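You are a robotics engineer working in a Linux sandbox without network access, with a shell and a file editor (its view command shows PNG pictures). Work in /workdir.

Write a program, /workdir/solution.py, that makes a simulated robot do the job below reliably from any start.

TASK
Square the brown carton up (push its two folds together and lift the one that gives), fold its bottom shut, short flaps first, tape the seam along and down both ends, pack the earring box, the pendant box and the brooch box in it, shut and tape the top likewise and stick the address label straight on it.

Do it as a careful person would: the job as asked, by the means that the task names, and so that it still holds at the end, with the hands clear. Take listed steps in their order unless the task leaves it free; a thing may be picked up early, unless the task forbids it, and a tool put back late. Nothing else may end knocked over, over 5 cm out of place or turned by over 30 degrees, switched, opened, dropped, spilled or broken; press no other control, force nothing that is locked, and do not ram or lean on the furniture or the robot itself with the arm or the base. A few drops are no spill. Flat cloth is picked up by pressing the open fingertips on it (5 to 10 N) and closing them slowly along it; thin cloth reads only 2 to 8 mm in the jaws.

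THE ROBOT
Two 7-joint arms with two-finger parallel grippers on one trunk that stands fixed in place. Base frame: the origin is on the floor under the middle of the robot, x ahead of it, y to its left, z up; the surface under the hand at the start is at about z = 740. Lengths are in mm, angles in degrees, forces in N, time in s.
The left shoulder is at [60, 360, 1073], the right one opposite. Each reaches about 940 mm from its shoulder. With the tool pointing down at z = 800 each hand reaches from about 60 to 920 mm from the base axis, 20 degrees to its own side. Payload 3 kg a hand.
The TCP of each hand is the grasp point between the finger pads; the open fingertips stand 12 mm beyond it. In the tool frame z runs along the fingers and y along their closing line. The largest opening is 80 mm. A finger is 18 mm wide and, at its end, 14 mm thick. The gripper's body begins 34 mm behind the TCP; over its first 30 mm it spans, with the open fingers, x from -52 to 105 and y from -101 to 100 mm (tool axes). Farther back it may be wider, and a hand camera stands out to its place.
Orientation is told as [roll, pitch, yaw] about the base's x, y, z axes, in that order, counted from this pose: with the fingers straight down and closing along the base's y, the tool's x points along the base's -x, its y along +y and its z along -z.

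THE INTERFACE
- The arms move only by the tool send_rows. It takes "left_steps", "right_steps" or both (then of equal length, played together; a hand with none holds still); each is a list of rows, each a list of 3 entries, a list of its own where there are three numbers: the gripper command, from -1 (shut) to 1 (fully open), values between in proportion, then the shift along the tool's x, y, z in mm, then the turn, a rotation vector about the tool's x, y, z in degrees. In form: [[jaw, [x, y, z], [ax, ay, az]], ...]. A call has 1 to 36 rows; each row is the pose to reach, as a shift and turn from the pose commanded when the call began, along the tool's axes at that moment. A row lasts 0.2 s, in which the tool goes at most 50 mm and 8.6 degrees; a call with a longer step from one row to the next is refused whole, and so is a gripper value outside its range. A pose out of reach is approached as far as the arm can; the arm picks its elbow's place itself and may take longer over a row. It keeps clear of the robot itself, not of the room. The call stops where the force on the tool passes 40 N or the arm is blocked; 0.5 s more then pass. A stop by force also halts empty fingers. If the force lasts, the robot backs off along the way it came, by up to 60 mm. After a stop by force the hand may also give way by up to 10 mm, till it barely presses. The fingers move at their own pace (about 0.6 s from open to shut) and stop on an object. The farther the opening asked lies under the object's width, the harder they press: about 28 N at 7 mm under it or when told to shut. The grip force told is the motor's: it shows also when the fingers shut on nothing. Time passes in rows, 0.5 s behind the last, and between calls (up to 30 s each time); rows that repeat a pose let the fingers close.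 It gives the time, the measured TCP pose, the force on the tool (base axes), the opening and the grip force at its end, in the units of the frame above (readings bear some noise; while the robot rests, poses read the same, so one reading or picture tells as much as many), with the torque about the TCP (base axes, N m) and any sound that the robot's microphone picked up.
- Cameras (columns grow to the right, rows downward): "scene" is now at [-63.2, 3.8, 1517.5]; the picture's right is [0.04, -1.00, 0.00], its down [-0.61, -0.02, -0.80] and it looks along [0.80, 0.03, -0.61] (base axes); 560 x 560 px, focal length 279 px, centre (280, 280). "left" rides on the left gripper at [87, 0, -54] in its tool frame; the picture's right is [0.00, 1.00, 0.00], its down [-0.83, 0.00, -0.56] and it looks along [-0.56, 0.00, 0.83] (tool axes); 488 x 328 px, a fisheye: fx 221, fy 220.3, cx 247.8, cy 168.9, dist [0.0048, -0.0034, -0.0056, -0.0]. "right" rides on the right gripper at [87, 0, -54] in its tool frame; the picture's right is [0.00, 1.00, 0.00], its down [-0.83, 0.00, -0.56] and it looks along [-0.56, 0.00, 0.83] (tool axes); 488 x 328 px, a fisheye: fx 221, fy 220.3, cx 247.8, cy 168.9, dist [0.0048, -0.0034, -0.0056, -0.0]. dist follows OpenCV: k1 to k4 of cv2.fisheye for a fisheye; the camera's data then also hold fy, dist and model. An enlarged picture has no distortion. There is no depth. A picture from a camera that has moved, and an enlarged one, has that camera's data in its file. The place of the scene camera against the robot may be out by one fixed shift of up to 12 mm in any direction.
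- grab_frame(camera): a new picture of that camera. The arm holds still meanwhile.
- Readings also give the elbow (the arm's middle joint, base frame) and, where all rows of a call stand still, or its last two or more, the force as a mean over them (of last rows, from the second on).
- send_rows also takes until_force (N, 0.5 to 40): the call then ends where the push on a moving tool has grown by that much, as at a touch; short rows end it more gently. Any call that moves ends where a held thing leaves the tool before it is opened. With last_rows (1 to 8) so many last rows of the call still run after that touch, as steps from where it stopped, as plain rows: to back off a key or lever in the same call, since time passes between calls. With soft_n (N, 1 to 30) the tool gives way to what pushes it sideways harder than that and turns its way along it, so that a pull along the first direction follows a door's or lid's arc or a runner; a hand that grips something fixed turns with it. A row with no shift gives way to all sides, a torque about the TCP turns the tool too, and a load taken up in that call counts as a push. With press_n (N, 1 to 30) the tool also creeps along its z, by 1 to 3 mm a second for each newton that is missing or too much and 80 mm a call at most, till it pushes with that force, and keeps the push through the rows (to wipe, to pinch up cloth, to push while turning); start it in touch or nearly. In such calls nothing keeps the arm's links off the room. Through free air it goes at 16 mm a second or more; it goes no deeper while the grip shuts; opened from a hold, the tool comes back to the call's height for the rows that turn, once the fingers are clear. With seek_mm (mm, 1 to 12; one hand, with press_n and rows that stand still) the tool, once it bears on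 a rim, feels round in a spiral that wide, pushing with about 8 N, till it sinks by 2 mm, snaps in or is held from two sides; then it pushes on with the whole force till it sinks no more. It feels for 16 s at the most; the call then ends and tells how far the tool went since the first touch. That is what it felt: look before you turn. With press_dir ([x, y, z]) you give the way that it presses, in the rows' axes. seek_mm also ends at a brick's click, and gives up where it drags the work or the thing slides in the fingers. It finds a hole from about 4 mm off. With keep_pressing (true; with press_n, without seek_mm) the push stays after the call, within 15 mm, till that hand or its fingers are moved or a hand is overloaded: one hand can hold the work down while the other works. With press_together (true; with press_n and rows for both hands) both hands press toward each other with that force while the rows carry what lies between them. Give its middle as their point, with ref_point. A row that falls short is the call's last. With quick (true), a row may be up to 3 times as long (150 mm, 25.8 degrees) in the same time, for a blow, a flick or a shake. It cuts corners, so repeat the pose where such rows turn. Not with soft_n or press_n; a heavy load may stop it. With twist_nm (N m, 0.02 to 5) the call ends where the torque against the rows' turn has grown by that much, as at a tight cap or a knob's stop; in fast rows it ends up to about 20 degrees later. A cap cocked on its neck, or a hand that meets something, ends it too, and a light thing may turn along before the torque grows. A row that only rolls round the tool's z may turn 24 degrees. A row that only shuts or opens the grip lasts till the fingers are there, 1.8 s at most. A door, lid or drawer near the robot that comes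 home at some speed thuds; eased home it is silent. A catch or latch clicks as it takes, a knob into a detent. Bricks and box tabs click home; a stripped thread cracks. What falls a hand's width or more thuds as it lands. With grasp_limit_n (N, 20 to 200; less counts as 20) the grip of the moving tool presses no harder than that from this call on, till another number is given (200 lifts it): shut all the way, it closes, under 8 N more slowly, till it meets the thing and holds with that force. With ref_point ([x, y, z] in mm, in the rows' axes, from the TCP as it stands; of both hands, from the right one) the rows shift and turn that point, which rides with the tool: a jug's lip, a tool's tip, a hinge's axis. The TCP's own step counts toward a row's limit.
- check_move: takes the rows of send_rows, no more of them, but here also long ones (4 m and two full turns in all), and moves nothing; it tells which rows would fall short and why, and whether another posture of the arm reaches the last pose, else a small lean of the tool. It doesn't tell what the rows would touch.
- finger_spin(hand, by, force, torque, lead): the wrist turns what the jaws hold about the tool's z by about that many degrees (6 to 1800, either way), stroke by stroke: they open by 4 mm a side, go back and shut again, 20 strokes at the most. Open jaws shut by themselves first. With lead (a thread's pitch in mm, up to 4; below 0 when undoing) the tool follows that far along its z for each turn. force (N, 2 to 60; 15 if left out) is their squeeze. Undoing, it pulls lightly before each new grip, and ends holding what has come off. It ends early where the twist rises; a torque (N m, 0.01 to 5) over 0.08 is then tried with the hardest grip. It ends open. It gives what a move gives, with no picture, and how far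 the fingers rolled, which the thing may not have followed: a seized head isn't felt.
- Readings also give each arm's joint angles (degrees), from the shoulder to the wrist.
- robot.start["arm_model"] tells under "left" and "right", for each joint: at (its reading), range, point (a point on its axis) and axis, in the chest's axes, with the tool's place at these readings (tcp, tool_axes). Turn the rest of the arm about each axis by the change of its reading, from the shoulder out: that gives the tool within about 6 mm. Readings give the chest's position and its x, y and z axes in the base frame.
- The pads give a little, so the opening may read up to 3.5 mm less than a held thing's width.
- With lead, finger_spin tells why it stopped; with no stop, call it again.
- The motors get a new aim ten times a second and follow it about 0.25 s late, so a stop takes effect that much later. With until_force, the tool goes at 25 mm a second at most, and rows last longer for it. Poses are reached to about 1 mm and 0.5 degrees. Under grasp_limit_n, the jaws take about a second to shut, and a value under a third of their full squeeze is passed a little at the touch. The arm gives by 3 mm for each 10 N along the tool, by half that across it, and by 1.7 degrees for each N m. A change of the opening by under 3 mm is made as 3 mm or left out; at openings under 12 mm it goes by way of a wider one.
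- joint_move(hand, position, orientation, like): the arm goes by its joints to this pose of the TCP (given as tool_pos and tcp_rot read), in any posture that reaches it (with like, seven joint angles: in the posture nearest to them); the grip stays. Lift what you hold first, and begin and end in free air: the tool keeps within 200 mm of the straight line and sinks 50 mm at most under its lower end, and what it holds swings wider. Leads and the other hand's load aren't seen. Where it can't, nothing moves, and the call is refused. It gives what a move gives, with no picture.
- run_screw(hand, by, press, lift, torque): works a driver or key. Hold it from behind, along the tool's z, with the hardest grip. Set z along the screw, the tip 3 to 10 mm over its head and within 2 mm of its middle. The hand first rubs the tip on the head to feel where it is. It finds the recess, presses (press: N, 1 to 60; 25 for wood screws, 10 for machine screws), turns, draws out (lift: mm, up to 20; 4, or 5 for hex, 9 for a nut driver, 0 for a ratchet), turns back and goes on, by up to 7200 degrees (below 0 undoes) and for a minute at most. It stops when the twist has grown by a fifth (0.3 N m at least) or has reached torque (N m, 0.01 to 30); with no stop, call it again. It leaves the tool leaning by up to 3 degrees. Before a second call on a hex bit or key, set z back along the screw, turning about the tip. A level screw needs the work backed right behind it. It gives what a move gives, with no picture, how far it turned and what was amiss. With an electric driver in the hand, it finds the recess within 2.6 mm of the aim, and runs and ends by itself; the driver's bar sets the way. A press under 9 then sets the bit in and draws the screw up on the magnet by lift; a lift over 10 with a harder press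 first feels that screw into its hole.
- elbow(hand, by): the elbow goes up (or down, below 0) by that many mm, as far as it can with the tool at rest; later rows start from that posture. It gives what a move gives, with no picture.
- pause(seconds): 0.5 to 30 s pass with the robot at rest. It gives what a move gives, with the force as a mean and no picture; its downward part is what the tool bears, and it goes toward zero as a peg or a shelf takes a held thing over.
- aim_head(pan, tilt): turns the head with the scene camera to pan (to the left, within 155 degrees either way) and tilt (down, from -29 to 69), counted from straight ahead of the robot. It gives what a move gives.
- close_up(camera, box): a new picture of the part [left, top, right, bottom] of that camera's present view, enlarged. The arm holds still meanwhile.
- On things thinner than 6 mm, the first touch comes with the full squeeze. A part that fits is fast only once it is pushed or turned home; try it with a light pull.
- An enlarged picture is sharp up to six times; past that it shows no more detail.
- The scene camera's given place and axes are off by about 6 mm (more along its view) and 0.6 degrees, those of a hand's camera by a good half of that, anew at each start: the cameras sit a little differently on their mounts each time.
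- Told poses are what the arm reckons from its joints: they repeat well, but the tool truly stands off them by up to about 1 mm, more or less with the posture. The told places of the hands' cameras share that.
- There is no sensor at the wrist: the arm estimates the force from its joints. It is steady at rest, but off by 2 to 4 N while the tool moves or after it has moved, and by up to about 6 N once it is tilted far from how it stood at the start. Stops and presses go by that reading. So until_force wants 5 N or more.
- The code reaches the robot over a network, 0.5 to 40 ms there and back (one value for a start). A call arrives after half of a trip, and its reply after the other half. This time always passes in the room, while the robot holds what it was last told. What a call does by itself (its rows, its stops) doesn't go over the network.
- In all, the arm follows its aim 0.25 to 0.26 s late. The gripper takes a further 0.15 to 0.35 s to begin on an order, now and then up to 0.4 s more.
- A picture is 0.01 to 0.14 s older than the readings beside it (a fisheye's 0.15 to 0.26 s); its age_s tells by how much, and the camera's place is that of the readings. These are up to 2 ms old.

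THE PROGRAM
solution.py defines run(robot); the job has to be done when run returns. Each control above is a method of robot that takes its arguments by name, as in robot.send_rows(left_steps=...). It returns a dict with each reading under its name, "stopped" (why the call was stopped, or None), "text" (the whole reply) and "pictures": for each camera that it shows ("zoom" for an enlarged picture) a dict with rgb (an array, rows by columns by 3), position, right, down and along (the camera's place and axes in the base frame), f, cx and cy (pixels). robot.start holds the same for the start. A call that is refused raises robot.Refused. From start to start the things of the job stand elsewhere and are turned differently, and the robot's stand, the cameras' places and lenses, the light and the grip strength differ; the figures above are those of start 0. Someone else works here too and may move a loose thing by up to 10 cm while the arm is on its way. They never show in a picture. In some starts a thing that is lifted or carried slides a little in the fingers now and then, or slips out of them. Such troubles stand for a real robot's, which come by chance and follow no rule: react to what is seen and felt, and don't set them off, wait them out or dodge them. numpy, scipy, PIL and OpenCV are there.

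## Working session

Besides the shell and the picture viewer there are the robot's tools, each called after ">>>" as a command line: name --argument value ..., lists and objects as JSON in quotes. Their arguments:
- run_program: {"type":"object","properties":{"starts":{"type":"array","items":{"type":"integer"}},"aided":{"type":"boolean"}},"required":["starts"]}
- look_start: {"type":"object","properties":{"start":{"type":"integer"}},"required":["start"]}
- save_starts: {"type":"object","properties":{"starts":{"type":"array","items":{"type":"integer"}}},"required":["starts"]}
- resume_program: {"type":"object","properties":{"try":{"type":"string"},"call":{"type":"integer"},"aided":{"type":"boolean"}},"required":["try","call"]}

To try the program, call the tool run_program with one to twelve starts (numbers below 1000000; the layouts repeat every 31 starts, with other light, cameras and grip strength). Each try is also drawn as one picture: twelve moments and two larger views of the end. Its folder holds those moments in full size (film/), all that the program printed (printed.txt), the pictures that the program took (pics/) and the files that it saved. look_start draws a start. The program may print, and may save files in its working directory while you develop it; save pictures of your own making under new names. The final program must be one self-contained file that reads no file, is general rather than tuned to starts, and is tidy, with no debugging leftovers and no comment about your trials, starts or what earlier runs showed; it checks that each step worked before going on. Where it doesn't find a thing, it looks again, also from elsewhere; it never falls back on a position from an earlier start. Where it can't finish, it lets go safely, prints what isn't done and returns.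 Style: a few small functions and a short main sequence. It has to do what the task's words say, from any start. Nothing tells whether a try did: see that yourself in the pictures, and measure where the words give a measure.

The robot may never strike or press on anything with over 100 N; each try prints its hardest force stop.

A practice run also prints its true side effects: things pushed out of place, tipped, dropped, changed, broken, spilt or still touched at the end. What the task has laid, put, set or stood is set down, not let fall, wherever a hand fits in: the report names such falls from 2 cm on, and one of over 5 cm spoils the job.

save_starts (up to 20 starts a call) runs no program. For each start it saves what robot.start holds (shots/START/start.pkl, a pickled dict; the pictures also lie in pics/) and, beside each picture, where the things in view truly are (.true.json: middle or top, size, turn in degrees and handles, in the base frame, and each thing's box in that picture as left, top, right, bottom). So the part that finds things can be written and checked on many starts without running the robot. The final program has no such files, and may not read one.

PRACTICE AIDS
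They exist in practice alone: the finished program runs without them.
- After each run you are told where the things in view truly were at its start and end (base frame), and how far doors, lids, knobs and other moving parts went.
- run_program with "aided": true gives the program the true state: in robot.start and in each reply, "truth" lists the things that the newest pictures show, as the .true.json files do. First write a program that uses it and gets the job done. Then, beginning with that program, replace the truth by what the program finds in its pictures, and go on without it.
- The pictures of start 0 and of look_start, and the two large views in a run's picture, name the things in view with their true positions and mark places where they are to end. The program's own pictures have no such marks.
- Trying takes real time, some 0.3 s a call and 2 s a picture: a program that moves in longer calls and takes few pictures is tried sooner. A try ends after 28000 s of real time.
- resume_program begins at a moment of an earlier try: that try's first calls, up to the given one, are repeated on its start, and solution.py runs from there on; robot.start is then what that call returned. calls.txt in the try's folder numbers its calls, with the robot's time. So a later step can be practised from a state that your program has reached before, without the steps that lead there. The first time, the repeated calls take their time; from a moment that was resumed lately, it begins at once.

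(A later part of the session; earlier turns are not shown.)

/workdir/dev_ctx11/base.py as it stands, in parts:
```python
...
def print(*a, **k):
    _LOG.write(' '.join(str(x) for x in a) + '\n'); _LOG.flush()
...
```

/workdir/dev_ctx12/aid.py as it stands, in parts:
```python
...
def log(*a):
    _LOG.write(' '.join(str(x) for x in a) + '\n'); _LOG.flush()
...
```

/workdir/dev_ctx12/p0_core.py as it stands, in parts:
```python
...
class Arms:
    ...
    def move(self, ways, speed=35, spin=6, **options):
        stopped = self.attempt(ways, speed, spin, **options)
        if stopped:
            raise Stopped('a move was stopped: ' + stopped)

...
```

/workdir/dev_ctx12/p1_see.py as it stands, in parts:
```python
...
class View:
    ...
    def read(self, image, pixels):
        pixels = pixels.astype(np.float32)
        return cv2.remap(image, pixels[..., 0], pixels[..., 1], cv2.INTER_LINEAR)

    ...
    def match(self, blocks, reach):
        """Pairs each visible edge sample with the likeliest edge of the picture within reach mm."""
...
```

```bash
cd /workdir; for s in 157 158 159 161 162 163 164 165 166 168 169; do echo $s; grep -B1 -E "TROUBLE" runs/083_start$s/log.txt | grep -v '^--' | sed -E 's/(ear|pen|add):[-0-9,/]* //g; s/the commanded pose.*measured one//; s/\(the readings.*stop\)//; s/a move was stopped: //' | cut -c1-190; done; echo; sed -n '/earring box.,/,$p' runs/083_start171/log.txt | sed -E 's/add:[-0-9,/]* //g; s/; the commanded pose.*//' | grep -v -E "park:|grip:|let_go" | cut -c1-210 | head -70
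```

```text
157
   taped False
TROUBLE the tape does not run along the seam and down the end lF[-1 1 2]w80 rF[-1 0 1]w78 Bt=90 Ft=90 Lt=90 Rt=90 bro:630,-247,792/175/90 bro:635,-162,818/-95/0 red:741,-551,769/11/0
158
#421 park:3 lF[0 -1 0]w68 rF[-1 -1 -2]w64 Bt=90 Ft=90 Lt=90 Lw=88 Rt=90 bro:633,-247,792/175/90 bro:637,-162,817/-5/0 red:733,-651,769/10/0  STOP the controller broke the call off; the robot
TROUBLE the controller broke the call off; the robot may have moved lF[0 -1 0]w68 rF[-1 -1 -2]w64 Bt=90 Ft=90 Lt=90 Lw=88 Rt=90 bro:633,-247,792/175/90 bro:637,-162,817/-5/0 red:733,-651,769
#433 dab_label:4 lF[1 0 0]w80 rF[0 0 -1]w0 Bt=90 Ft=90 Lt=90 Lw=88 Rt=90 bro:633,-247,792/175/90 bro:637,-162,817/-5/0  STOP the controller broke the call off; the robot may have moved
TROUBLE the controller broke the call off; the robot may have moved lF[1 0 0]w80 rF[0 0 -1]w0 Bt=90 Ft=90 Lt=90 Lw=88 Rt=90 bro:633,-247,792/175/90 bro:637,-162,817/-5/0 add:637,-138,845/-95
159
161
162
163
   see #136 s lying [ 657 -181  -99    2] 0.86 err [ 0.9 -0.7 -0.6]
TROUBLE the flat carton does not follow the fingers lF[0 -1 -1]w78 rF[0 -1 0]w80  bro:656,-180,742/-98/0 bro:687,261,756/135/0 red:769,-549,769/4/0
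164
#446 break_creases:22 lF[0 5 2]w80 rF[-1 -5 -2]w36 Lw=81 bro:626,-166,742/-90/0 bro:584,160,756/90/0 red:801,-549,769/-4/0  STOP stopped in row 4 (left hand): the force on the tool passed it
TROUBLE stopped in row 4 (left hand): the force on the tool passed its limit at 40 N ;  lF[0 5 2]w80 rF[-1 -5 -2]w36 Lw=81 bro:626,-166,742/-90/0 bro:584,160,756/90/0 red:801,-549,769/-4/0
165
166
#220 grip:5 lF[0 2 3]w50 rF[0 -3 -2]w79 Bt=-47 Ft=-47 Lw=88 bro:670,-91,792/-91/90 bro:713,211,756/-84/0  
TROUBLE the fingers hold nothing of the right width lF[0 2 3]w50 rF[0 -3 -2]w79 Bt=-47 Ft=-47 Lw=88 bro:670,-91,792/-91/90 bro:713,211,756/-84/0 add:772,65,815/-87/0
168
#128 raise_fold:16 lF[0 -1 -2]w80 rF[0 0 -2]w80 Lw=24 bro:626,-154,745/-91/2 bro:655,310,756/-180/0  STOP stopped in row 21 (left hand): the force on the tool passed its limit at 40 N ; 
TROUBLE stopped in row 21 (left hand): the force on the tool passed its limit at 40 N ;  lF[0 -1 -2]w80 rF[0 0 -2]w80 Lw=24 bro:626,-154,745/-91/2 bro:655,310,756/-180/0 add:840,135,815/-90/
#400 park:3 lF[0 0 -1]w65 rF[1 -2 1]w62 Bt=90 Ft=90 Lt=90 Lw=88 Rt=90 bro:636,-226,792/176/90 bro:638,-143,818/-93/0 red:758,-520,769/9/0  STOP the controller broke the call off; the robot m
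TROUBLE the controller broke the call off; the robot may have moved lF[0 0 -1]w65 rF[1 -2 1]w62 Bt=90 Ft=90 Lt=90 Lw=88 Rt=90 bro:636,-226,792/176/90 bro:638,-143,818/-93/0 red:758,-520,769/
#411 dab_label:4 lF[0 -2 -3]w80 rF[1 -1 0]w0 Bt=90 Ft=90 Lt=90 Lw=88 Rt=90 bro:636,-226,792/176/90 bro:638,-143,818/-93/0  STOP the controller broke the call off; the robot may have moved
TROUBLE the controller broke the call off; the robot may have moved lF[0 -2 -3]w80 rF[1 -1 0]w0 Bt=90 Ft=90 Lt=90 Lw=88 Rt=90 bro:636,-226,792/176/90 bro:638,-143,818/-93/0 add:645,-116,845/
169

== #315 ('earring box',) t=554 23:49:10
   see #316 s earring box [585 163  89]  err [ 1.4 -0.1 -0.5]
   see #316 s pendant box [668 162  -1]  err [ 1.3  0.4 -0.6]
   see #316 s brooch box [745 132  90]  err [ 0.8 -0.6  0.3]
   plan [0, 0, 0]
#317 swivel:8 lF[-1 2 1]w73 rF[0 -1 -1]w80 Bt=-47 Ft=-48 Lw=87 bro:646,-83,792/-8/90 ear:584,163,755/180/0 pen:667,162,754/-90/0 bro:744,133,756/90/0  
#318 swivel:9 lF[-1 2 0]w73 rF[1 0 -1]w80 Bt=-47 Ft=-48 Lw=87 bro:646,-83,792/-8/90 ear:584,163,755/180/0 pen:667,162,754/-90/0 bro:744,133,756/90/0  
#320 swivel:15 lF[-2 3 2]w3g29 rF[0 0 -1]w80 Bt=-46 Ft=-47 Lw=87 bro:669,-91,792/-92/90 ear:584,163,755/180/0 pen:667,162,754/-90/0 bro:744,133,756/90/0  
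#322 swivel:17 lF[0 2 -2]w72 rF[0 0 -1]w80 Bt=-46 Ft=-47 Lw=87 bro:669,-91,792/-92/90 ear:584,163,755/180/0 pen:667,162,754/-90/0 bro:744,133,756/90/0  
   see #324 s standing [593 -92 -92 -47   1 -27   4] 0.65,0.69,0.70 err [ 0.4 -3.4 -0.3]
   see #325 s earring box [585 163  -1]  err [ 1.4 -0.2 -0.5]
   see #325 s pendant box [668 162  -1]  err [ 1.3  0.4 -0.5]
   see #325 s brooch box [745 132  90]  err [ 0.8 -0.6  0.3]
   plan [0, 0, 0]
#327 take_box:2 lF[-1 0 0]w75 rF[1 1 -1]w80 Bt=-46 Ft=-47 Lw=87 bro:669,-91,792/-92/90 ear:584,163,755/180/0 pen:667,162,754/-90/0 bro:744,133,756/90/0  
   see #329 l earring box [581 161   0] 0.95 err [-2.7 -1.9 -0.4]
#330 take:2 lF[0 1 0]w75 rF[1 0 -1]w80 Bt=-46 Ft=-47 Lw=87 bro:669,-91,792/-92/90 ear:584,163,755/180/0 pen:667,162,754/-90/0 bro:744,133,756/90/0  
#331 take:3 lF[-1 0 0]w75 rF[0 1 -1]w80 Bt=-46 Ft=-47 Lw=87 bro:669,-91,792/-92/90 ear:584,163,755/180/0 pen:667,162,754/-90/0 bro:744,133,756/90/0  
#333 take:6 lF[0 1 -1]w52g4 rF[1 1 -1]w80 Bt=-46 Ft=-47 Lw=87 bro:669,-91,792/-92/90 ear:584,161,770/180/0 pen:667,162,754/-90/0 bro:744,133,756/90/0  
#334 pack:8 lF[0 2 -2]w52g5 rF[0 1 -2]w80 Bt=-46 Ft=-47 Lw=87 bro:669,-91,792/-92/90 ear:585,161,960/180/0 pen:667,162,754/-90/0 bro:744,133,756/90/0  
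   see #335 s standing [593 -92 -92 -48   2 -49   3] 0.68,0.69,0.77 err [ 1.2 -3.4 -0.2]
#336 lower_in:7 lF[0 1 2]w52g5 rF[0 1 -1]w80 Bt=-46 Ft=-47 Lw=87 bro:669,-91,792/-92/90 ear:580,-91,898/-2/0 pen:667,162,754/-90/0 bro:744,133,756/90/0  
#337 lower_in:8 lF[0 1 3]w52g5 rF[0 1 -1]w80 Bt=-46 Ft=-47 Lw=87 bro:669,-91,792/-92/90 ear:580,-92,783/-2/0 pen:667,162,754/-90/0 bro:744,133,756/90/0  
#338 lower_in:9 lF[1 2 3]w52g5 rF[0 1 -1]w80 Bt=-46 Ft=-47 Lw=87 bro:669,-91,792/-92/90 ear:580,-91,760/-2/0 pen:667,162,754/-90/0 bro:744,133,756/90/0  
#340 lower_in:11 lF[1 1 1]w66 rF[0 1 -1]w80 Bt=-46 Ft=-47 Lw=87 bro:669,-91,792/-92/90 ear:580,-91,759/-2/0 pen:667,162,754/-90/0 bro:744,133,756/90/0  
   see #342 s standing [593 -92 -92 -48   2 -50   3] 0.80,0.84,0.71 err [ 1.  -3.2 -0.3]
== #342 ('pendant box',) t=632 23:50:43
   see #343 s pendant box [668 162  -1]  err [ 1.4  0.4 -0.5]
   see #343 s brooch box [745 132  90]  err [ 0.8 -0.6  0.4]
   plan [0, 0]
#345 take_box:2 lF[0 2 0]w75 rF[0 0 -1]w80 Bt=-46 Ft=-47 Lw=87 bro:669,-91,792/-92/90 ear:580,-91,759/-2/0 pen:667,162,754/-90/0 bro:744,133,756/90/0  
   see #347 l pendant box [664 161   0] 0.93 err [-2.7 -1.2 -0.3]
#348 take:2 lF[-1 2 0]w75 rF[0 0 -2]w80 Bt=-46 Ft=-47 Lw=87 bro:669,-91,792/-92/90 ear:580,-91,759/-2/0 pen:667,162,754/-90/0 bro:744,133,756/90/0  
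#349 take:3 lF[0 1 0]w75 rF[0 0 -2]w80 Bt=-46 Ft=-47 Lw=87 bro:669,-91,792/-92/90 ear:580,-91,759/-2/0 pen:667,162,754/-90/0 bro:744,133,756/90/0  
#351 take:6 lF[0 2 -3]w52g6 rF[0 0 -2]w80 Bt=-46 Ft=-47 Lw=87 bro:669,-91,792/-92/90 ear:580,-91,759/-2/0 pen:667,161,769/-90/0 bro:744,133,756/90/0  
#352 pack:8 lF[0 1 -2]w52g6 rF[0 1 -1]w80 Bt=-46 Ft=-47 Lw=87 bro:669,-91,792/-92/90 ear:580,-91,759/-2/0 pen:667,161,959/-90/0 bro:744,133,756/90/0  
   see #353 s standing [593 -91 -92 -48   1 -49   3] 0.79,0.82,0.69 err [ 1.  -2.9 -0.3]
#354 lower_in:7 lF[0 1 1]w52g6 rF[-1 0 -1]w80 Bt=-46 Ft=-47 Lw=87 bro:669,-91,792/-92/90 ear:580,-91,759/-2/0 pen:581,-91,897/87/0 bro:744,133,756/90/0  
#355 lower_in:8 lF[1 2 3]w52g5 rF[0 1 -1]w80 Bt=-46 Ft=-47 Lw=87 bro:669,-91,792/-92/90 ear:580,-91,759/-2/0 pen:581,-90,812/87/0 bro:744,133,756/90/0  
#356 lower_in:9 lF[1 2 2]w52g6 rF[0 1 -1]w80 Bt=-46 Ft=-47 Lw=87 bro:669,-91,792/-92/90 ear:580,-91,759/-2/0 pen:581,-90,788/87/0 bro:744,133,756/90/0  
#358 lower_in:11 lF[0 1 0]w66 rF[0 1 -1]w80 Bt=-46 Ft=-47 Lw=87 bro:669,-91,792/-92/90 ear:580,-91,759/-2/0 pen:581,-90,788/87/0 bro:744,133,756/90/0  
   see #360 s standing [593 -91 -92 -48   1 -49   3] 0.80,0.86,0.77 err [ 1.  -3.1 -0.3]
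== #360 ('brooch box',) t=678 23:51:48
   see #361 s brooch box [745 132  90]  err [ 0.8 -0.7  0.4]
   plan [0]
#362 take_box:2 lF[1 2 0]w67 rF[0 1 -2]w80 Bt=-46 Ft=-47 Lw=87 bro:669,-91,792/-92/90 ear:580,-91,759/-2/0 pen:581,-90,788/87/0 bro:744,133,756/90/0  
   see #364 l brooch box [744 130 270] 1.00 err [ 0.5 -3.3  0.3]
#365 take:2 lF[0 1 2]w67 rF[0 1 -2]w80 Bt=-46 Ft=-47 Lw=87 bro:669,-91,792/-92/90 ear:580,-91,759/-2/0 pen:581,-90,788/87/0 bro:744,133,756/90/0  
#366 take:3 lF[0 2 0]w67 rF[0 1 -2]w80 Bt=-46 Ft=-48 Lt=27 Lw=87 bro:644,-79,806/-108/90 ear:558,-60,772/-13/7 pen:564,-7,768/76/7 bro:744,133,756/90/0  STOP stopped in row 8 (left hand): the force on the tool 
TROUBLE a move was stopped: stopped in row 8 (left hand): the force on the tool changed by as much as was asked
   see #375 s standing [ 570  -64 -107  -47    3  -49   15] 0.74,0.41,0.27 err [-0.2 -4.5 -0.1]
   see #376 s brooch box [745 132  90]  err [ 0.8 -0.8  0.4]
   plan [0]
#377 swivel:8 lF[1 2 2]w73 rF[0 1 -1]w80 Bt=-46 Ft=-47 Lt=15 Lw=87 bro:644,-82,793/-107/90 ear:559,-59,759/-13/1 pen:564,-7,761/76/0 bro:744,133,756/90/0  
#378 swivel:9 lF[1 1 3]w73 rF[0 1 -1]w80 Bt=-46 Ft=-47 Lt=15 Lw=87 bro:644,-82,793/-107/90 ear:559,-59,759/-13/1 pen:564,-7,761/76/0 bro:744,133,756/90/0  
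#380 swivel:15 lF[2 3 0]w3g28 rF[-1 0 -1]w80 Bt=-46 Ft=-47 Lt=10 Lw=87 bro:668,-91,792/-93/90 ear:581,-89,759/2/0 pen:573,-37,761/91/0 bro:744,133,756/90/0  
#382 swivel:17 lF[0 2 -2]w72 rF[-1 0 -1]w80 Bt=-46 Ft=-47 Lt=13 Lw=87 bro:668,-91,793/-93/90 ear:581,-90,759/2/1 pen:573,-37,761/91/0 bro:744,133,756/90/0  
   see #384 s standing [592 -93 -93 -47   1 -51  13] 0.71,0.77,0.76 err [ 1.1 -6.2  0. ]
   see #385 s brooch box [745 132  90]  err [ 0.8 -0.7  0.4]
   plan [0]
#386 take_box:2 lF[2 2 0]w66 rF[-1 1 0]w80 Bt=-46 Ft=-47 Lt=13 Lw=87 bro:668,-91,793/-93/90 ear:581,-90,759/2/1 pen:573,-37,761/91/0 bro:744,133,756/90/0  
   see #388 l brooch box [744 129 270] 1.00 err [ 0.4 -3.8  0.2]
#389 take:2 lF[1 2 2]w66 rF[-1 1 0]w80 Bt=-46 Ft=-47 Lt=13 Lw=87 bro:668,-91,793/-93/90 ear:581,-90,759/2/1 pen:573,-37,761/91/0 bro:744,133,756/90/0  
#390 take:3 lF[0 1 2]w66 rF[0 1 -1]w80 Bt=-46 Ft=-47 Lt=13 Lw=87 bro:668,-91,793/-93/90 ear:581,-90,759/2/1 pen:573,-37,761/91/0 bro:744,133,756/90/0  
#392 take:6 lF[0 2 -1]w45g6 rF[0 1 -1]w80 Bt=-46 Ft=-47 Lt=13 Lw=87 bro:668,-91,793/-93/90 ear:581,-90,759/2/1 pen:573,-37,761/91/0 bro:744,133,771/90/0  
#393 pack:8 lF[1 1 0]w45g6 rF[0 2 -1]w80 Bt=-46 Ft=-47 Lt=13 Lw=87 bro:668,-91,793/-93/90 ear:581,-90,759/2/1 pen:573,-37,761/91/0 bro:745,133,961/90/0  
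   see #394 s standing [592 -91 -93 -47  -1 -49  14] 0.77,0.83,0.82 err [ 1.1 -4.   0.3]
#395 lower_in:7 lF[-1 2 2]w45g7 rF[-1 1 -1]w80 Bt=-46 Ft=-47 Lt=13 Lw=87 bro:668,-91,793/-93/90 ear:581,-90,759/2/1 pen:573,-37,761/91/0 bro:579,-90,900/177/0  
#396 lower_in:8 lF[1 0 3]w45g6 rF[1 1 0]w80 Bt=-46 Ft=-47 Lt=19 Lw=87 bro:669,-87,793/-92/90 ear:581,-87,760/2/1 pen:573,-34,762/92/0 bro:579,-92,869/177/1  STOP stopped in row 5 (left hand): the force on the t
TROUBLE a move was stopped: stopped in row 5 (left hand): the force on the tool changed by as much as was asked
```

```bash
cd /workdir; for s in 157 158 159 161 162 163 164 165 166 168 169 171; do echo $s $(grep -E "^== " runs/083_start$s/log.txt | sed -n '1p;$p' | awk '{print $NF}'); done; ls -la --time-style=full-iso runs/083_start171 runs/083_start171/film | cut -c24-120 | head -30; nproc; uptime
```

```text
157 23:35:54 00:01:05
158 23:36:01 01:31:10
159 23:35:16 23:56:33
161 23:35:52 23:59:30
162 23:35:19 23:57:35
163 23:35:22 23:58:03
164 23:35:15 00:04:37
165 23:36:31 23:58:03
166 23:35:55 23:57:40
168 23:36:34 01:28:21
169 23:36:37 00:01:25
171 23:36:33 23:59:01


ent     4096 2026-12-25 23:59:41.019169849 +0000 .
ent     4096 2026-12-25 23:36:35.983111431 +0000 ..
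ent    10825 1970-01-01 00:00:00.000000000 +0000 calls.txt
ent     4096 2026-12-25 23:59:40.935169846 +0000 film
ent  1074534 1970-01-01 00:00:00.000000000 +0000 film.png
ent    58033 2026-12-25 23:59:01.426439352 +0000 log.txt
ent     4096 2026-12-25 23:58:26.223448923 +0000 pics
ent      299 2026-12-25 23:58:25.573044518 +0000 printed.txt
ent    77590 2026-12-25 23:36:32.465438951 +0000 solution.py
ent 66304233 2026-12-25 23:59:01.455168181 +0000 views.pkl



t   4096 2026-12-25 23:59:40.935169846 +0000 .
t   4096 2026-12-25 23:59:41.019169849 +0000 ..
t 177838 1970-01-01 00:00:00.000000000 +0000 00_0s.png
t 157439 1970-01-01 00:00:00.000000000 +0000 01_47s.png
t 157586 1970-01-01 00:00:00.000000000 +0000 02_69s.png
t 160380 1970-01-01 00:00:00.000000000 +0000 03_110s.png
t 150515 1970-01-01 00:00:00.000000000 +0000 04_157s.png
t 158476 1970-01-01 00:00:00.000000000 +0000 05_236s.png
t 156570 1970-01-01 00:00:00.000000000 +0000 06_302s.png
t 162774 1970-01-01 00:00:00.000000000 +0000 07_433s.png
t 163047 1970-01-01 00:00:00.000000000 +0000 08_542s.png
t 161031 1970-01-01 00:00:00.000000000 +0000 09_761s.png
t 160033 1970-01-01 00:00:00.000000000 +0000 10_897s.png
t 170885 1970-01-01 00:00:00.000000000 +0000 11_1000s.png
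2
 01:33:14 up 14:42,  0 users,  load average: 0.03, 0.02, 0.00
```

```bash
cd /workdir; for s in 158 168; do grep -E "^== " runs/083_start$s/log.txt | tail -5; done; for r in runs/079_* runs/083_* runs/072_*; do echo $r $(grep -E "^== .*(put_label_on|press_label|end)" $r/log.txt | awk '{print $NF}') $(grep -c "broke" $r/log.txt); done; ls -la --time-style=full-iso runs/083_start158/pics | tail -12 | cut -c30-; sed -n '/put_label_on/,$p' runs/083_start158/log.txt | sed -E 's/Bt=90 Ft=90 Lt=90 //; s/; the commanded pose.*//; s/red:[-0-9,/]* //' | cut -c1-170 | head -40
```

```text
== #364 tape t=770 23:52:42
== #406 put_label_on t=878 23:55:50
== #431 press_label t=942 00:47:07
== #456 put_gun_back t=1015 01:31:10
== end 01:31:10
== #343 tape t=775 23:53:17
== #385 put_label_on t=884 23:56:30
== #409 press_label t=946 00:44:59
== #434 put_gun_back t=1018 01:28:21
== end 01:28:21
runs/079_start110 22:00:17 22:22:27 0
runs/079_start116 22:02:26 22:13:04 22:14:27 22:16:07 0
runs/079_start119 22:01:51 22:07:34 22:08:52 22:09:46 0
runs/079_start120 22:00:52 22:06:44 22:09:39 22:10:51 0
runs/079_start123 21:59:37 0
runs/079_start124 22:00:31 22:06:36 0
runs/079_start125 22:01:50 22:07:46 22:08:50 22:09:42 0
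runs/079_start129 22:01:53 22:07:46 22:08:36 22:09:22 0
runs/079_start136 22:01:27 22:07:22 22:08:30 22:09:16 0
runs/079_start139 22:01:26 22:07:28 22:39:11 22:40:31 2
runs/079_start147 22:02:05 22:08:10 22:09:01 22:10:21 0
runs/079_start152 22:00:30 22:06:52 22:07:46 22:09:14 0
runs/083_start157 23:49:00 23:58:56 00:00:07 00:01:05 0
runs/083_start158 23:49:19 23:55:50 00:47:07 01:31:10 4
runs/083_start159 23:47:31 23:53:56 23:55:30 23:56:33 0
runs/083_start161 23:50:24 23:57:14 23:58:34 23:59:30 0
runs/083_start162 23:48:29 23:55:16 23:56:31 23:57:35 0
runs/083_start163 23:49:05 23:55:31 23:56:59 23:58:03 0
runs/083_start164 23:55:23 00:02:10 00:03:27 00:04:37 0
runs/083_start165 23:49:08 23:55:44 23:57:01 23:58:03 0
runs/083_start166 23:48:52 23:55:25 23:56:40 23:57:40 0
runs/083_start168 23:49:51 23:56:30 00:44:59 01:28:21 4
runs/083_start169 23:52:32 23:59:16 00:00:26 00:01:25 0
runs/083_start171 23:50:43 23:59:01 0
runs/072_start103 20:34:09 20:41:04 20:42:08 20:42:54 0
runs/072_start104 20:33:15 20:38:52 20:39:56 20:40:43 0
runs/072_start106 20:29:24 0
runs/072_start107 20:35:48 20:41:39 20:42:56 20:43:40 0
runs/072_start110 20:30:10 0
runs/072_start112 20:33:05 20:39:45 20:41:01 20:41:51 0
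runs/072_start113 20:33:48 20:39:43 20:41:03 20:41:52 0
runs/072_start115 20:33:52 20:39:48 20:40:43 20:41:32 0
runs/072_start116 20:39:17 20:42:05 0
runs/072_start117 20:34:05 20:40:14 21:09:09 21:18:42 2
runs/072_start118 20:34:31 20:40:22 20:55:39 21:03:51 0
runs/072_start97 20:33:23 20:38:55 20:53:56 21:00:56 0
96 1970-01-01 00:00:00.000000000 +0000 484_zoom.json
55 1970-01-01 00:00:00.000000000 +0000 484_zoom.png
96 1970-01-01 00:00:00.000000000 +0000 487_zoom.json
24 1970-01-01 00:00:00.000000000 +0000 487_zoom.png
97 1970-01-01 00:00:00.000000000 +0000 495_zoom.json
34 1970-01-01 00:00:00.000000000 +0000 495_zoom.png
97 1970-01-01 00:00:00.000000000 +0000 496_zoom.json
78 1970-01-01 00:00:00.000000000 +0000 496_zoom.png
01 1970-01-01 00:00:00.000000000 +0000 510_zoom.json
11 1970-01-01 00:00:00.000000000 +0000 510_zoom.png
97 1970-01-01 00:00:00.000000000 +0000 511_zoom.json
16 1970-01-01 00:00:00.000000000 +0000 511_zoom.png
== #406 put_label_on t=878 23:55:50
   see #407 address label NONE 0.49 None
   see #408 s address label [882  10  -8] 0.99,0.99,0.65,0.44,0.71,0.99,0.59 err [ 2.8 -1.1 -0.1]
#409 take_label:6 lF[2 -1 -1]w34 rF[0 0 -1]w80 Lw=88 Rt=90 bro:633,-247,792/175/90 ear:637,-162,759/176/0 pen:637,-162,788/175/0 bro:637,-162,818/-5/0 add:879,11,815/-98/
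#410 take_label:7 lF[2 -2 -1]w34 rF[-1 0 -1]w80 Lw=88 Rt=90 bro:633,-247,792/175/90 ear:637,-162,759/176/0 pen:637,-162,788/175/0 bro:637,-162,818/-5/0 add:879,11,815/-98
#411 take_label:8 lF[5 -2 4]w0 rF[0 -1 -1]w80 Lw=88 Rt=90 bro:633,-247,792/175/90 ear:637,-162,759/176/0 pen:637,-162,788/175/0 bro:637,-162,818/-5/0 add:875,11,838/-98/4
#412 grip:5 lF[5 -3 4]w0 rF[0 -1 -1]w80 Lw=88 Rt=90 bro:633,-247,792/175/90 ear:637,-162,759/176/0 pen:637,-162,788/175/0 bro:637,-162,818/-5/0 add:873,11,839/-98/41  
#413 take_label:10 lF[2 -2 0]w0g24 rF[0 -1 -1]w80 Lw=88 Rt=90 bro:633,-247,792/175/90 ear:637,-162,759/176/0 pen:637,-162,788/175/0 bro:637,-162,818/-5/0 add:830,17,882/-
#415 lay_label:8 lF[2 -2 -1]w0g24 rF[0 1 -4]w0 Lw=88 Rt=90 bro:633,-247,792/175/90 ear:637,-162,759/176/0 pen:637,-162,788/175/0 bro:637,-162,818/-5/0 add:655,-139,908/-9
#416 lay_label:9 lF[2 -2 -2]w0g24 rF[-6 1 16]w0 Lw=88 Rt=90 bro:633,-247,792/175/90 ear:637,-162,759/176/0 pen:637,-162,788/175/0 bro:637,-162,818/-5/0 add:654,-139,908/-
#417 lay_label:10 lF[6 -5 -1]w0g24 rF[-7 1 17]w0 Lw=88 Rt=90 bro:633,-247,792/175/90 ear:637,-162,758/176/0 pen:637,-162,787/175/0 bro:637,-162,817/-5/0 add:643,-138,858/
#418 lay_label:12 lF[1 -1 -1]w14 rF[-5 1 16]w0 Lw=88 Rt=90 bro:633,-247,792/175/90 ear:637,-162,759/176/0 pen:637,-162,788/175/0 bro:637,-162,818/-5/0 add:640,-138,858/-9
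#419 lay_label:13 lF[1 -1 -1]w14 rF[-4 1 16]w0 Lw=88 Rt=90 bro:633,-247,792/175/90 ear:637,-162,759/176/0 pen:637,-162,788/175/0 bro:638,-162,818/-5/0 add:638,-138,845/-9
#420 lay_label:14 lF[2 -1 -2]w14 rF[-1 2 -4]w0 Lw=88 Rt=90 bro:633,-247,792/175/90 ear:637,-162,759/176/0 pen:637,-162,788/175/0 bro:637,-162,817/-5/0 add:637,-138,845/-9
#421 park:3 lF[0 -1 0]w68 rF[-1 -1 -2]w64 Lw=88 Rt=90 bro:633,-247,792/175/90 ear:637,-162,759/176/0 pen:637,-162,788/175/0 bro:637,-162,817/-5/0 add:637,-138,845/-95/1  
TROUBLE a move was stopped: the controller broke the call off; the robot may have moved lF[0 -1 0]w68 rF[-1 -1 -2]w64 Lw=88 Rt=90 bro:633,-247,792/175/90 ear:637,-162,759
#423 grip:5 lF[1 -1 0]w80 rF[0 -1 -2]w64 Lw=88 Rt=90 bro:633,-247,792/175/90 ear:637,-162,759/176/0 pen:637,-162,788/175/0 bro:637,-162,817/-5/0 add:637,-138,845/-95/1  
#424 let_go:6 lF[1 -1 -1]w80 rF[0 -2 -2]w64 Lw=88 Rt=90 bro:633,-247,792/175/90 ear:637,-162,759/176/0 pen:637,-162,788/175/0 bro:637,-162,817/-5/0 add:637,-138,845/-95/1
#425 grip:5 lF[1 -1 -1]w80 rF[0 -2 -2]w76 Lw=88 Rt=90 bro:633,-247,792/175/90 ear:637,-162,759/176/0 pen:637,-162,788/175/0 bro:637,-162,817/-5/0 add:637,-138,845/-95/1  
#426 let_go:6 lF[1 -1 -1]w80 rF[0 0 -4]w76 Lw=88 Rt=90 bro:633,-247,792/175/90 ear:637,-162,759/176/0 pen:637,-162,788/175/0 bro:637,-162,817/-5/0 add:637,-138,845/-95/1 
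#427 park:3 lF[1 -1 0]w80 rF[1 1 -1]w79 Rt=90 bro:633,-247,792/175/90 ear:637,-162,759/176/0 pen:637,-162,788/175/0 bro:637,-162,817/-5/0 add:637,-138,845/-95/1  
#429 park:3 lF[0 -1 2]w80 rF[0 0 -1]w79 Rt=90 bro:633,-247,792/175/90 ear:637,-162,759/176/0 pen:637,-162,788/175/0 bro:637,-162,817/-5/0 add:637,-138,845/-95/1  
   see #430 s standing [ 638 -171   -5] 0.73,0.82,0.82 err [-1.9 -0.1  0.1]
   see #431 s address label [ 639 -138   -5] 1.00 err [ 1.5  0.4 -0.4]
== #431 press_label t=942 00:47:07
   see #432 s address label [ 638 -138   -5] 1.00 err [ 1.5  0.4 -0.4]
#433 dab_label:4 lF[1 0 0]w80 rF[0 0 -1]w0 Lw=88 Rt=90 bro:633,-247,792/175/90 ear:637,-162,759/176/0 pen:637,-162,788/175/0 bro:637,-162,817/-5/0 add:637,-138,845/-95/1 
TROUBLE a move was stopped: the controller broke the call off; the robot may have moved lF[1 0 0]w80 rF[0 0 -1]w0 Lw=88 Rt=90 bro:633,-247,792/175/90 ear:637,-162,759/176
#435 grip:5 lF[1 0 0]w80 rF[0 0 -1]w0 Lw=88 Rt=90 bro:633,-247,792/175/90 ear:637,-162,759/176/0 pen:637,-162,788/175/0 bro:637,-162,817/-5/0 add:637,-138,845/-95/1  
#436 let_go:6 lF[0 0 0]w80 rF[0 0 -1]w0 Lw=88 Rt=90 bro:633,-247,792/175/90 ear:637,-162,759/176/0 pen:637,-162,788/175/0 bro:637,-162,817/-5/0 add:637,-138,845/-95/1  
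#437 grip:5 lF[0 0 0]w80 rF[0 0 -1]w12 Lw=88 Rt=90 bro:633,-247,792/175/90 ear:637,-162,759/176/0 pen:637,-162,788/175/0 bro:637,-162,817/-5/0 add:637,-138,845/-95/1  
#438 let_go:6 lF[0 0 0]w80 rF[0 0 -2]w12 Lw=88 Rt=90 bro:633,-247,792/175/90 ear:637,-162,759/176/0 pen:637,-162,788/175/0 bro:637,-162,817/-5/0 add:637,-138,845/-95/1  
#439 park:3 lF[1 1 0]w80 rF[0 0 -1]w80 Rt=90 bro:633,-247,792/175/90 ear:637,-162,759/176/0 pen:637,-162,788/175/0 bro:637,-162,817/-5/0 add:637,-138,845/-95/1  
#440 park:3 lF[1 1 0]w80 rF[0 0 -1]w80 Rt=90 bro:633,-247,792/175/90 ear:637,-162,759/176/0 pen:637,-162,788/175/0 bro:637,-162,817/-5/0 add:637,-138,845/-95/1  
   see #441 s standing [ 638 -171   -5] 0.73,0.82,0.82 err [-1.9 -0.1  0.1]
   see #442 s address label [ 639 -138   -5] 1.00 err [ 1.5  0.4 -0.4]
#443 dab_label:4 lF[1 1 0]w80 rF[0 1 -1]w0 Lw=88 Rt=90 bro:633,-247,792/175/90 ear:637,-162,759/176/0 pen:637,-162,788/175/0 bro:637,-162,817/-5/0 add:637,-138,845/-95/1 
#444 grip:5 lF[1 0 0]w80 rF[0 1 -1]w0 Lw=88 Rt=90 bro:633,-247,792/175/90 ear:637,-162,759/176/0 pen:637,-162,788/175/0 bro:637,-162,817/-5/0 add:637,-138,845/-95/1  
#446 dab_label:7 lF[1 1 0]w80 rF[1 -1 -3]w0g19 Lw=88 Rt=90 bro:634,-247,792/175/90 ear:638,-161,758/176/0 pen:638,-161,787/175/0 bro:638,-162,817/-5/0 add:638,-137,845/-9
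#447 grip:5 lF[1 1 0]w80 rF[1 -1 -3]w22 Lw=88 Rt=90 bro:634,-247,792/175/90 ear:638,-161,758/176/0 pen:638,-161,787/175/0 bro:638,-162,817/-5/0 add:638,-137,845/-95/0  
```

```bash
cd /workdir; F='s/(add|red):[-0-9,/]* //g; s/; the commanded pose.*//'; grep -B5 -A12 "TROUBLE" runs/083_start166/log.txt | grep -v -E "park|let_go" | sed -E "$F" | cut -c1-170; echo; awk '/== .* tape/{n++} n==2' runs/083_start157/log.txt | grep -E "tape_seam|taped|TROUBLE|bring_gun|hold_long" | sed -E "$F; s/(ear|pen):[-0-9,/]* //g; s/Lt=[0-9]* //; s/Rt=[0-9]* //; s/Lw=[0-9]* //; s/ bro:[0-9,-]*81[78][-0-9/]*//" | cut -c1-150
```

```text
#215 take_box:2 lF[-1 2 2]w75 rF[1 -2 -2]w79 Bt=-47 Ft=-47 Lw=88 bro:670,-91,792/-91/90 ear:585,259,755/180/0 pen:629,164,754/-16/0 bro:713,211,756/-84/0  
   see #217 l earring box [585 258   0] 0.92 err [-0.3 -1.2 -0.2]
#218 take:2 lF[-1 2 2]w75 rF[0 -2 -2]w79 Bt=-47 Ft=-47 Lw=88 bro:670,-91,792/-91/90 ear:638,273,755/-180/0 pen:629,164,754/-16/0 bro:713,211,756/-84/0  
#219 take:3 lF[0 2 3]w75 rF[0 -3 -2]w79 Bt=-47 Ft=-47 Lw=88 bro:670,-91,792/-91/90 ear:652,277,755/180/0 pen:629,164,754/-16/0 bro:713,211,756/-84/0  
#220 grip:5 lF[0 2 3]w50 rF[0 -3 -2]w79 Bt=-47 Ft=-47 Lw=88 bro:670,-91,792/-91/90 ear:652,277,755/180/0 pen:629,164,754/-16/0 bro:713,211,756/-84/0  
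TROUBLE the fingers hold nothing of the right width lF[0 2 3]w50 rF[0 -3 -2]w79 Bt=-47 Ft=-47 Lw=88 bro:670,-91,792/-91/90 ear:652,277,755/180/0 pen:629,164,754/-16/0 bro
#222 grip:5 lF[0 2 3]w62 rF[0 -3 -2]w79 Bt=-47 Ft=-47 Lw=88 bro:670,-91,792/-91/90 ear:652,277,755/180/0 pen:629,164,754/-16/0 bro:713,211,756/-84/0  
#224 grip:5 lF[0 2 1]w62 rF[1 -2 -2]w79 Bt=-47 Ft=-47 Lw=88 bro:670,-91,792/-91/90 ear:652,277,755/180/0 pen:629,164,754/-16/0 bro:713,211,756/-84/0  
   see #229 s standing [593 -90 -92 -48   3 -50   2] 0.85,0.84,0.82 err [ 0.  -0.8 -0.6]
   see #230 s earring box [654 277   0]  err [ 1.8  0.1 -0.1]
   see #230 s pendant box [631 165  74]  err [1.8 0.8 0. ]
   see #230 s brooch box [715 211  95]  err [ 1.7  0.2 -0.9]
   plan [0, 0, 0]
#233 take_box:2 lF[-1 1 2]w74 rF[0 -2 -1]w79 Ft=-47 Lw=88 bro:670,-91,792/-91/90 ear:652,277,755/180/0 pen:629,164,754/-16/0 bro:713,211,756/-84/0  

   taped False
#342 hold_long_flaps:7 lF[1 0 0]w79 rF[-3 1 5]w22g26 Bt=39 Ft=38 bro:629,-247,792/175/90  
#343 hold_long_flaps:8 lF[0 2 16]w30 rF[-3 0 5]w22g26 Bt=90 Ft=90 bro:629,-247,792/175/90  
#344 bring_gun:7 lF[0 2 17]w30 rF[-4 -2 -2]w22g26 Bt=90 Ft=90 bro:629,-247,792/175/90  
#345 bring_gun:8 lF[0 2 17]w30 rF[-1 0 -4]w22g26 Bt=90 Ft=90 bro:629,-247,792/175/90  
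#346 tape_seam:6 lF[1 2 16]w30 rF[5 0 -1]w22g26 Bt=90 Ft=90 bro:629,-247,792/175/90  
#347 tape_seam:7 lF[0 2 17]w30 rF[6 1 -1]w23g26 Bt=90 Ft=90 bro:629,-247,792/175/90 HEARD rip 
#348 tape_seam:8 lF[1 1 16]w30 rF[0 1 6]w22g26 Bt=90 Ft=90 bro:629,-247,792/175/90 HEARD rip, rip 
#349 tape_seam:10 lF[1 -1 0]w29 rF[0 0 8]w22g26 Bt=90 Ft=90 bro:629,-247,792/175/90  
#350 tape_seam:11 lF[2 0 -1]w29 rF[0 0 8]w22g26 Bt=90 Ft=90 bro:629,-247,792/175/90  
#352 tape_seam:12 lF[1 1 0]w29 rF[0 0 6]w22g26 Bt=90 Ft=90 bro:629,-247,792/175/90 HEARD rip, rip, rip 
#353 tape_seam:15 lF[2 0 3]w80 rF[0 0 7]w22g26 Bt=90 Ft=90 bro:629,-247,792/175/90  
#354 tape_seam:16 lF[-7 5 28]w80 rF[1 0 5]w22g26 Bt=90 Ft=90 bro:629,-247,792/175/90  
#356 tape_seam:17 lF[-4 3 28]w80 rF[-7 2 -1]w22g26 Bt=90 Ft=90 bro:629,-247,792/175/90 HEARD snap, rip 
#357 tape_seam:18 lF[-2 2 27]w80 rF[-7 2 0]w22g26 Bt=90 Ft=90 bro:631,-247,792/175/90  
#358 tape_seam:19 lF[-2 1 26]w80 rF[-8 1 -2]w23g26 Bt=90 Ft=90 bro:631,-247,792/175/90  
#359 tape_seam:20 lF[-1 1 26]w80 rF[-6 0 -3]w24g26 Bt=90 Ft=90 bro:631,-247,792/175/90 HEARD snap 
#360 tape_seam:21 lF[-2 1 26]w80 rF[0 1 -2]w24g26 Bt=90 Ft=90 bro:631,-247,792/175/90  
#361 tape_seam:22 lF[1 2 0]w80 rF[0 1 -1]w22g26 Bt=90 Ft=90 bro:630,-247,792/175/90  
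   taped False
TROUBLE the tape does not run along the seam and down the end lF[-1 1 2]w80 rF[-1 0 1]w78 Bt=90 Ft=90 bro:630,-247,792/175/90 red:741,-551,769/11/0
   taped False
#390 hold_long_flaps:7 lF[0 -1 -1]w80 rF[-1 -1 -3]w22g26 Bt=90 Ft=90 bro:630,-247,792/175/90  
#391 hold_long_flaps:8 lF[-1 2 13]w30 rF[-1 -1 -4]w22g26 Bt=90 Ft=90 bro:630,-247,792/175/90  
#392 bring_gun:7 lF[-2 1 13]w30 rF[0 1 -4]w22g26 Bt=90 Ft=90 bro:630,-247,792/175/90  
#393 bring_gun:8 lF[0 0 12]w30 rF[-2 2 -2]w22g26 Bt=90 Ft=90 bro:630,-247,792/175/90  
#394 tape_seam:6 lF[0 2 13]w30 rF[4 0 -2]w22g26 Bt=90 Ft=90 bro:630,-247,792/175/90 HEARD rip 
#395 tape_seam:7 lF[0 1 13]w30 rF[4 1 -3]w23g26 Bt=90 Ft=90 bro:630,-247,792/175/90 HEARD rip, rip 
#396 tape_seam:8 lF[1 1 12]w30 rF[1 0 9]w22g27 Bt=90 Ft=90 bro:630,-247,792/175/90 HEARD rip, rip, rip 
#397 tape_seam:10 lF[1 0 0]w31 rF[1 0 9]w22g26 Bt=90 Ft=90 bro:630,-247,792/175/90  
#398 tape_seam:11 lF[0 -3 0]w31 rF[-1 0 8]w22g26 Bt=90 Ft=90 bro:630,-247,792/175/90  
#400 tape_seam:12 lF[0 0 2]w31 rF[-2 2 4]w22g26 Bt=90 Ft=90 bro:630,-247,792/175/90 HEARD rip, rip, rip, rip, rip 
#401 tape_seam:15 lF[3 1 1]w80 rF[-2 3 6]w22g26 Bt=90 Ft=90 bro:630,-247,792/175/90  
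#402 tape_seam:16 lF[-5 5 25]w80 rF[-1 3 4]w22g26 Bt=90 Ft=90 bro:630,-247,792/175/90  
#404 tape_seam:17 lF[-3 4 24]w80 rF[-4 1 -2]w22g26 Bt=90 Ft=90 bro:631,-248,792/175/90 HEARD rip 
#405 tape_seam:18 lF[-1 3 24]w80 rF[-8 3 -3]w22g27 Bt=90 Ft=90 bro:632,-248,792/175/90  
#406 tape_seam:19 lF[-1 3 24]w80 rF[-7 1 -3]w23g26 Bt=90 Ft=90 bro:632,-248,792/175/90 HEARD rip 
#407 tape_seam:20 lF[0 2 23]w80 rF[-4 1 -4]w24g26 Bt=90 Ft=90 bro:632,-248,792/175/90 HEARD snap 
#408 tape_seam:21 lF[-1 2 24]w80 rF[-1 1 -2]w24g26 Bt=90 Ft=90 bro:632,-248,792/175/90  
#409 tape_seam:22 lF[1 1 -1]w80 rF[0 1 -4]w22g26 Bt=90 Ft=90 bro:631,-248,792/175/90  
   taped True
```

```bash
cd /workdir; cat dev/t22.py | head -30; cat dev/kin.py | head -50
```

```text
exec(open('/workdir/dev/vt.py').read())
for d in sys.argv[1:]:
    V=pickle.load(open(d+'/views.pkl','rb')); out=[]
    for v in V:
        for t in v['told']:
            if t[0]=='standing' and v['camera']=='scene' and (len(t[1])==3 or min(t[1][3::2])>30):
                c=place(*t[1][:3],t[3]); view=View(v['picture'], v['error'])
                out.append(('S' if len(t[1])==3 else 'o')+str(int(fake(view).taped(c))))
    print(d[5:],*out)
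import pickle, numpy as np
import builtins
from base import *
print=builtins.print
M=pickle.load(open('/workdir/shots/0/start.pkl','rb'))['arm_model']
CH=A(0,0,1073)
def _r(a,t):
    K=np.array([[0,-a[2],a[1]],[a[2],0,-a[0]],[-a[1],a[0],0]]); return np.eye(3)+np.sin(t)*K+(1-np.cos(t))*K@K
def fk(h,q,full=False):
    m=M[h]; R=np.eye(3); t=CH.copy(); P=[];Ax=[]
    for i in range(7):
        a=unit(m['axis'][i]); c=np.array(m['point'][i]); Q=_r(a,np.radians(q[i]-m['at'][i]))
        P.append(R@c+t); Ax.append(R@a); t=R@(c-Q@c)+t; R=R@Q
    p=R@np.array(m['tcp'])+t; T=R@np.array(m['tool_axes']).T
    return (p,T,np.array(P),np.array(Ax)) if full else (p,T)
def ik(h,p,R,q0,it=80,center=0.3):
    q=np.array(q0,float); rg=np.array(M[h]['range']); mid=rg.mean(1); half=(rg[:,1]-rg[:,0])/2
    for k in range(it):
        pp,T,P,Ax=fk(h,q,True)
        e=np.r_[(p-pp)/300,Rot.from_matrix(R@T.T).as_rotvec()]
        J=np.vstack([np.cross(Ax,pp-P).T/300,Ax.T])
        Ji=J.T@np.linalg.inv(J@J.T+1e-3*np.eye(6))
        g=-center*((q-mid)/half)**7*(k<it-10)
        dq=Ji@e+(np.eye(7)-np.linalg.pinv(J)@J)@g
        dq*=min(1,0.3/ (np.abs(dq).max()+1e-9))
        q=np.clip(q+np.degrees(dq),rg[:,0],rg[:,1])
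    pp,T=fk(h,q)
    return q,np.linalg.norm(pp-p)+300*np.linalg.norm(Rot.from_matrix(R@T.T).as_rotvec()),np.minimum(q-rg[:,0],rg[:,1]-q).min()
def sols(h,p,R,n=24,seed=0):
    rs=np.random.RandomState(seed); rg=np.array(M[h]['range']); out=[]
    for k in range(n):
        q0=rs.uniform(rg[:,0],rg[:,1])*A(.3,.5,.3,1,1,1,1)
        q,e,m=ik(h,p,R,q0)
        if e<2 and abs(q[0])<110 and abs(q[2])<110 and not any(np.abs(q-o[0]).max()<40 for o in out): out.append((q,m))
    return sorted(out,key=lambda o:-o[1])
def track(h,path,q0):
    q=q0;worst=999;err=0;Q=[]
    for i,(p,R) in enumerate(path):
        q,e,m=ik(h,p,R,q,it=80 if i==0 else 30); worst=min(worst,m);err=max(err,e);Q.append(q)
    return np.array(Q),err,worst
if __name__=='__main__':
    print(fk('right',[-9, 11, 12, 135, 94, 76, 71]),rpy2R([-79.4, 51.7, 179.9]))
```

```bash
cd /workdir; cat > tp.py <<'EOF'
import sys,re
for d in sys.argv[1:]:
    L=open(d+'/log.txt').read().split('\n'); row=''
    for l in L:
        m=re.match(r'#\d+ tape_seam:(\d+) .*rF\[([^\]]*)\]',l)
        if m:
            f=list(map(int,m[2].split())); k=int(m[1]); h=l.split('HEARD')[1] if 'HEARD' in l else ''
            if k in (6,7): row+=' %d%s'%(f[0],'r'*h.count('rip')+'S'*h.count('snap'))
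            elif k in (8,12): row+=' %d%s'%(f[2],'r'*h.count('rip')+'S'*h.count('snap'))
            elif k in (17,19,20): row+=' %d%s'%(-f[0],'r'*h.count('rip')+'S'*h.count('snap'))
            elif 'snap' in h: row+=' S%d'%k
            if k==22: row+=' |'
    print(d[5:],row)
EOF
python3 tp.py runs/079_* runs/083_*; cat dev/t17.py | head -30
```

```text
079_start110  2 7r -2rr 4 -2 9 11rr S21 | 1 8r -4r 6 -1 7r 10r S21 | 0 8r -3rr 6 -1 7 9r S21 | 1 6r -3rr 5 -3 10 10rr S21 | 0 7r -2rrr 5 -2 5 10rr S21 | 2 7r -2rr 7 -2 6 10r S21 | 1 6r -2rr 8 0 8r 9r S21 |
079_start116  1 7r -2r 4 -2 6r 6r S21 | 1 6r -2r 6 -2 4 6r S21 |
079_start119  0 6r -4r 3 0 10 11r S21 | 0 7r -3rr 4 0 11 11rr S21 |
079_start120  0 5r -6rr 1 1 11 11rr S21 | -2 4r -6rr 8 1 12r 12rr S21 |
079_start123  4 10r 0r 9 -5 4 6r S21 |
079_start124  -1 3r -4r 9 2 12r 10r S21 | -2
079_start125  -1 8r -7rr 3 -1 11 12r S21 | -1 6r -6rr 3 -2 10r 12rr S21 |
079_start129  3 10r -7r 3 -3 8 9rr S21 | 2 7r -5r 6 -3 9 8r S21 |
079_start136  -3 2r -4r 7 2 11r 11r S21 | -3 3r -2rr 7 2 10 12r S21 |
079_start139  4 10r -2r 4 -4 8 8rr S21 | 3 9r -3rr 3 -4 6 7r S21 |
079_start147  0 6r -6rr 4 -1 5r 5r S21 | 0 6r -5r 2 -1 7 5r S21 |
079_start152  5 10r -5r 4 -5 4 2rr S21 | 4 10r -5r 4 -8 4 3rr S21 |
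083_start157  4r 6r 6rrr 4rrrrr 2r 6r 4S | 5 6r 6rr 6rrr 7rS 8 6S | 4r 4rr 9rrr 4rrrrr 4r 7r 4S |
083_start158  7r 7r 2rr -1rrrrr 0r 4r 3S | 6r 7rr -2rr -3rrrrr 2r 5r 3S |
083_start159  3r 5r 3rr 0rrrrr 5r 6r 3S | 5r 4r 4rr 0rrrrr 2r 5r 5S |
083_start161  6r 5r 8rrr 5rrrrr 4r 12r 8S | 7r 6r 6rrr 3rrrrr 6r 13rr 9S |
083_start162  7r 7r 3rrr 1rrrrr 4r 12rr 10S | 5r 5r 4rrr 2rrrrr 6r 12rr 9S |
083_start163  4r 4r 7rrr 4rrrrr 7r 9r 5S | 4r 5rr 6rr 4rrrrr 6r 8rr 6S |
083_start164  6r 7r 2rrr 1rrrrr 3r 8rr 7S | 6r 5r 2rrr 2rrrrr 5r 9r 6S |
083_start165  4r 4r 4rr 5rrrrr 6r 11rr 7S | 4r 3rr 5rr 4rrrrr 4r 10r 8S |
083_start166  4r 8r 6rrr 4rrrrr 6r 14rr 6S | 5r 6r 5rrr 3rrrrr 5r 13rr 9S |
083_start168  0r 2r 7rrr 6rrrrr 11r 18rr 13S | 1r 3rr 9rrr 5rrrrr 9r 18rr 13S |
083_start169  6r 6rr 8rrr 5rrrrr 5r 10rr 10S | 6r 7rr 5rrr 3rrrrr 5r 14r 10S |
083_start171  8r 9rr 8rr 6rrrrr -1r 3rr 0S |
exec(open('/workdir/dev/vt.py').read())
"""near end wall, rectified: after 1st tape, after flip, at the end"""
ims=[]
for d in sys.argv[1:]:
    V=load(d); S=[(v,t) for v in V for t in v['told'] if t[0]=='standing' and v['camera']=='scene']
    shut=[(v,t) for v,t in S if len(t[1])==3]
    up=[(v,t) for v,t in S if t[3]==RIM_UPRIGHT]
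    for v,t in shut[:1]+up[:1]+(shut[-1:] if len(shut)>1 else []):
        c=place(*t[1][:3],t[3]); O,X,Y=c
        a,b=np.meshgrid(np.arange(90,-90,-.75),np.arange(-20,125,.75))
        im=v['view'].colours(O-X*113.5+a[...,None]*Y-b[...,None]*UP+UP*3.5).astype(np.uint8).copy()
        for z in (0,50,100): cv2.line(im,(0,int((z+20)/.75)),(12,int((z+20)/.75)),(0,255,0))
        cv2.putText(im,d.split('start')[1],(15,15),0,.5,(255,255,255))
        ims.append(im)
sheet(ims,6,195)
```

```bash
cd /workdir; python3 dev/t17.py runs/083_start{157,158,159,161,162,163,164,165,166,168,169,171}
```

```text
(no output)
```

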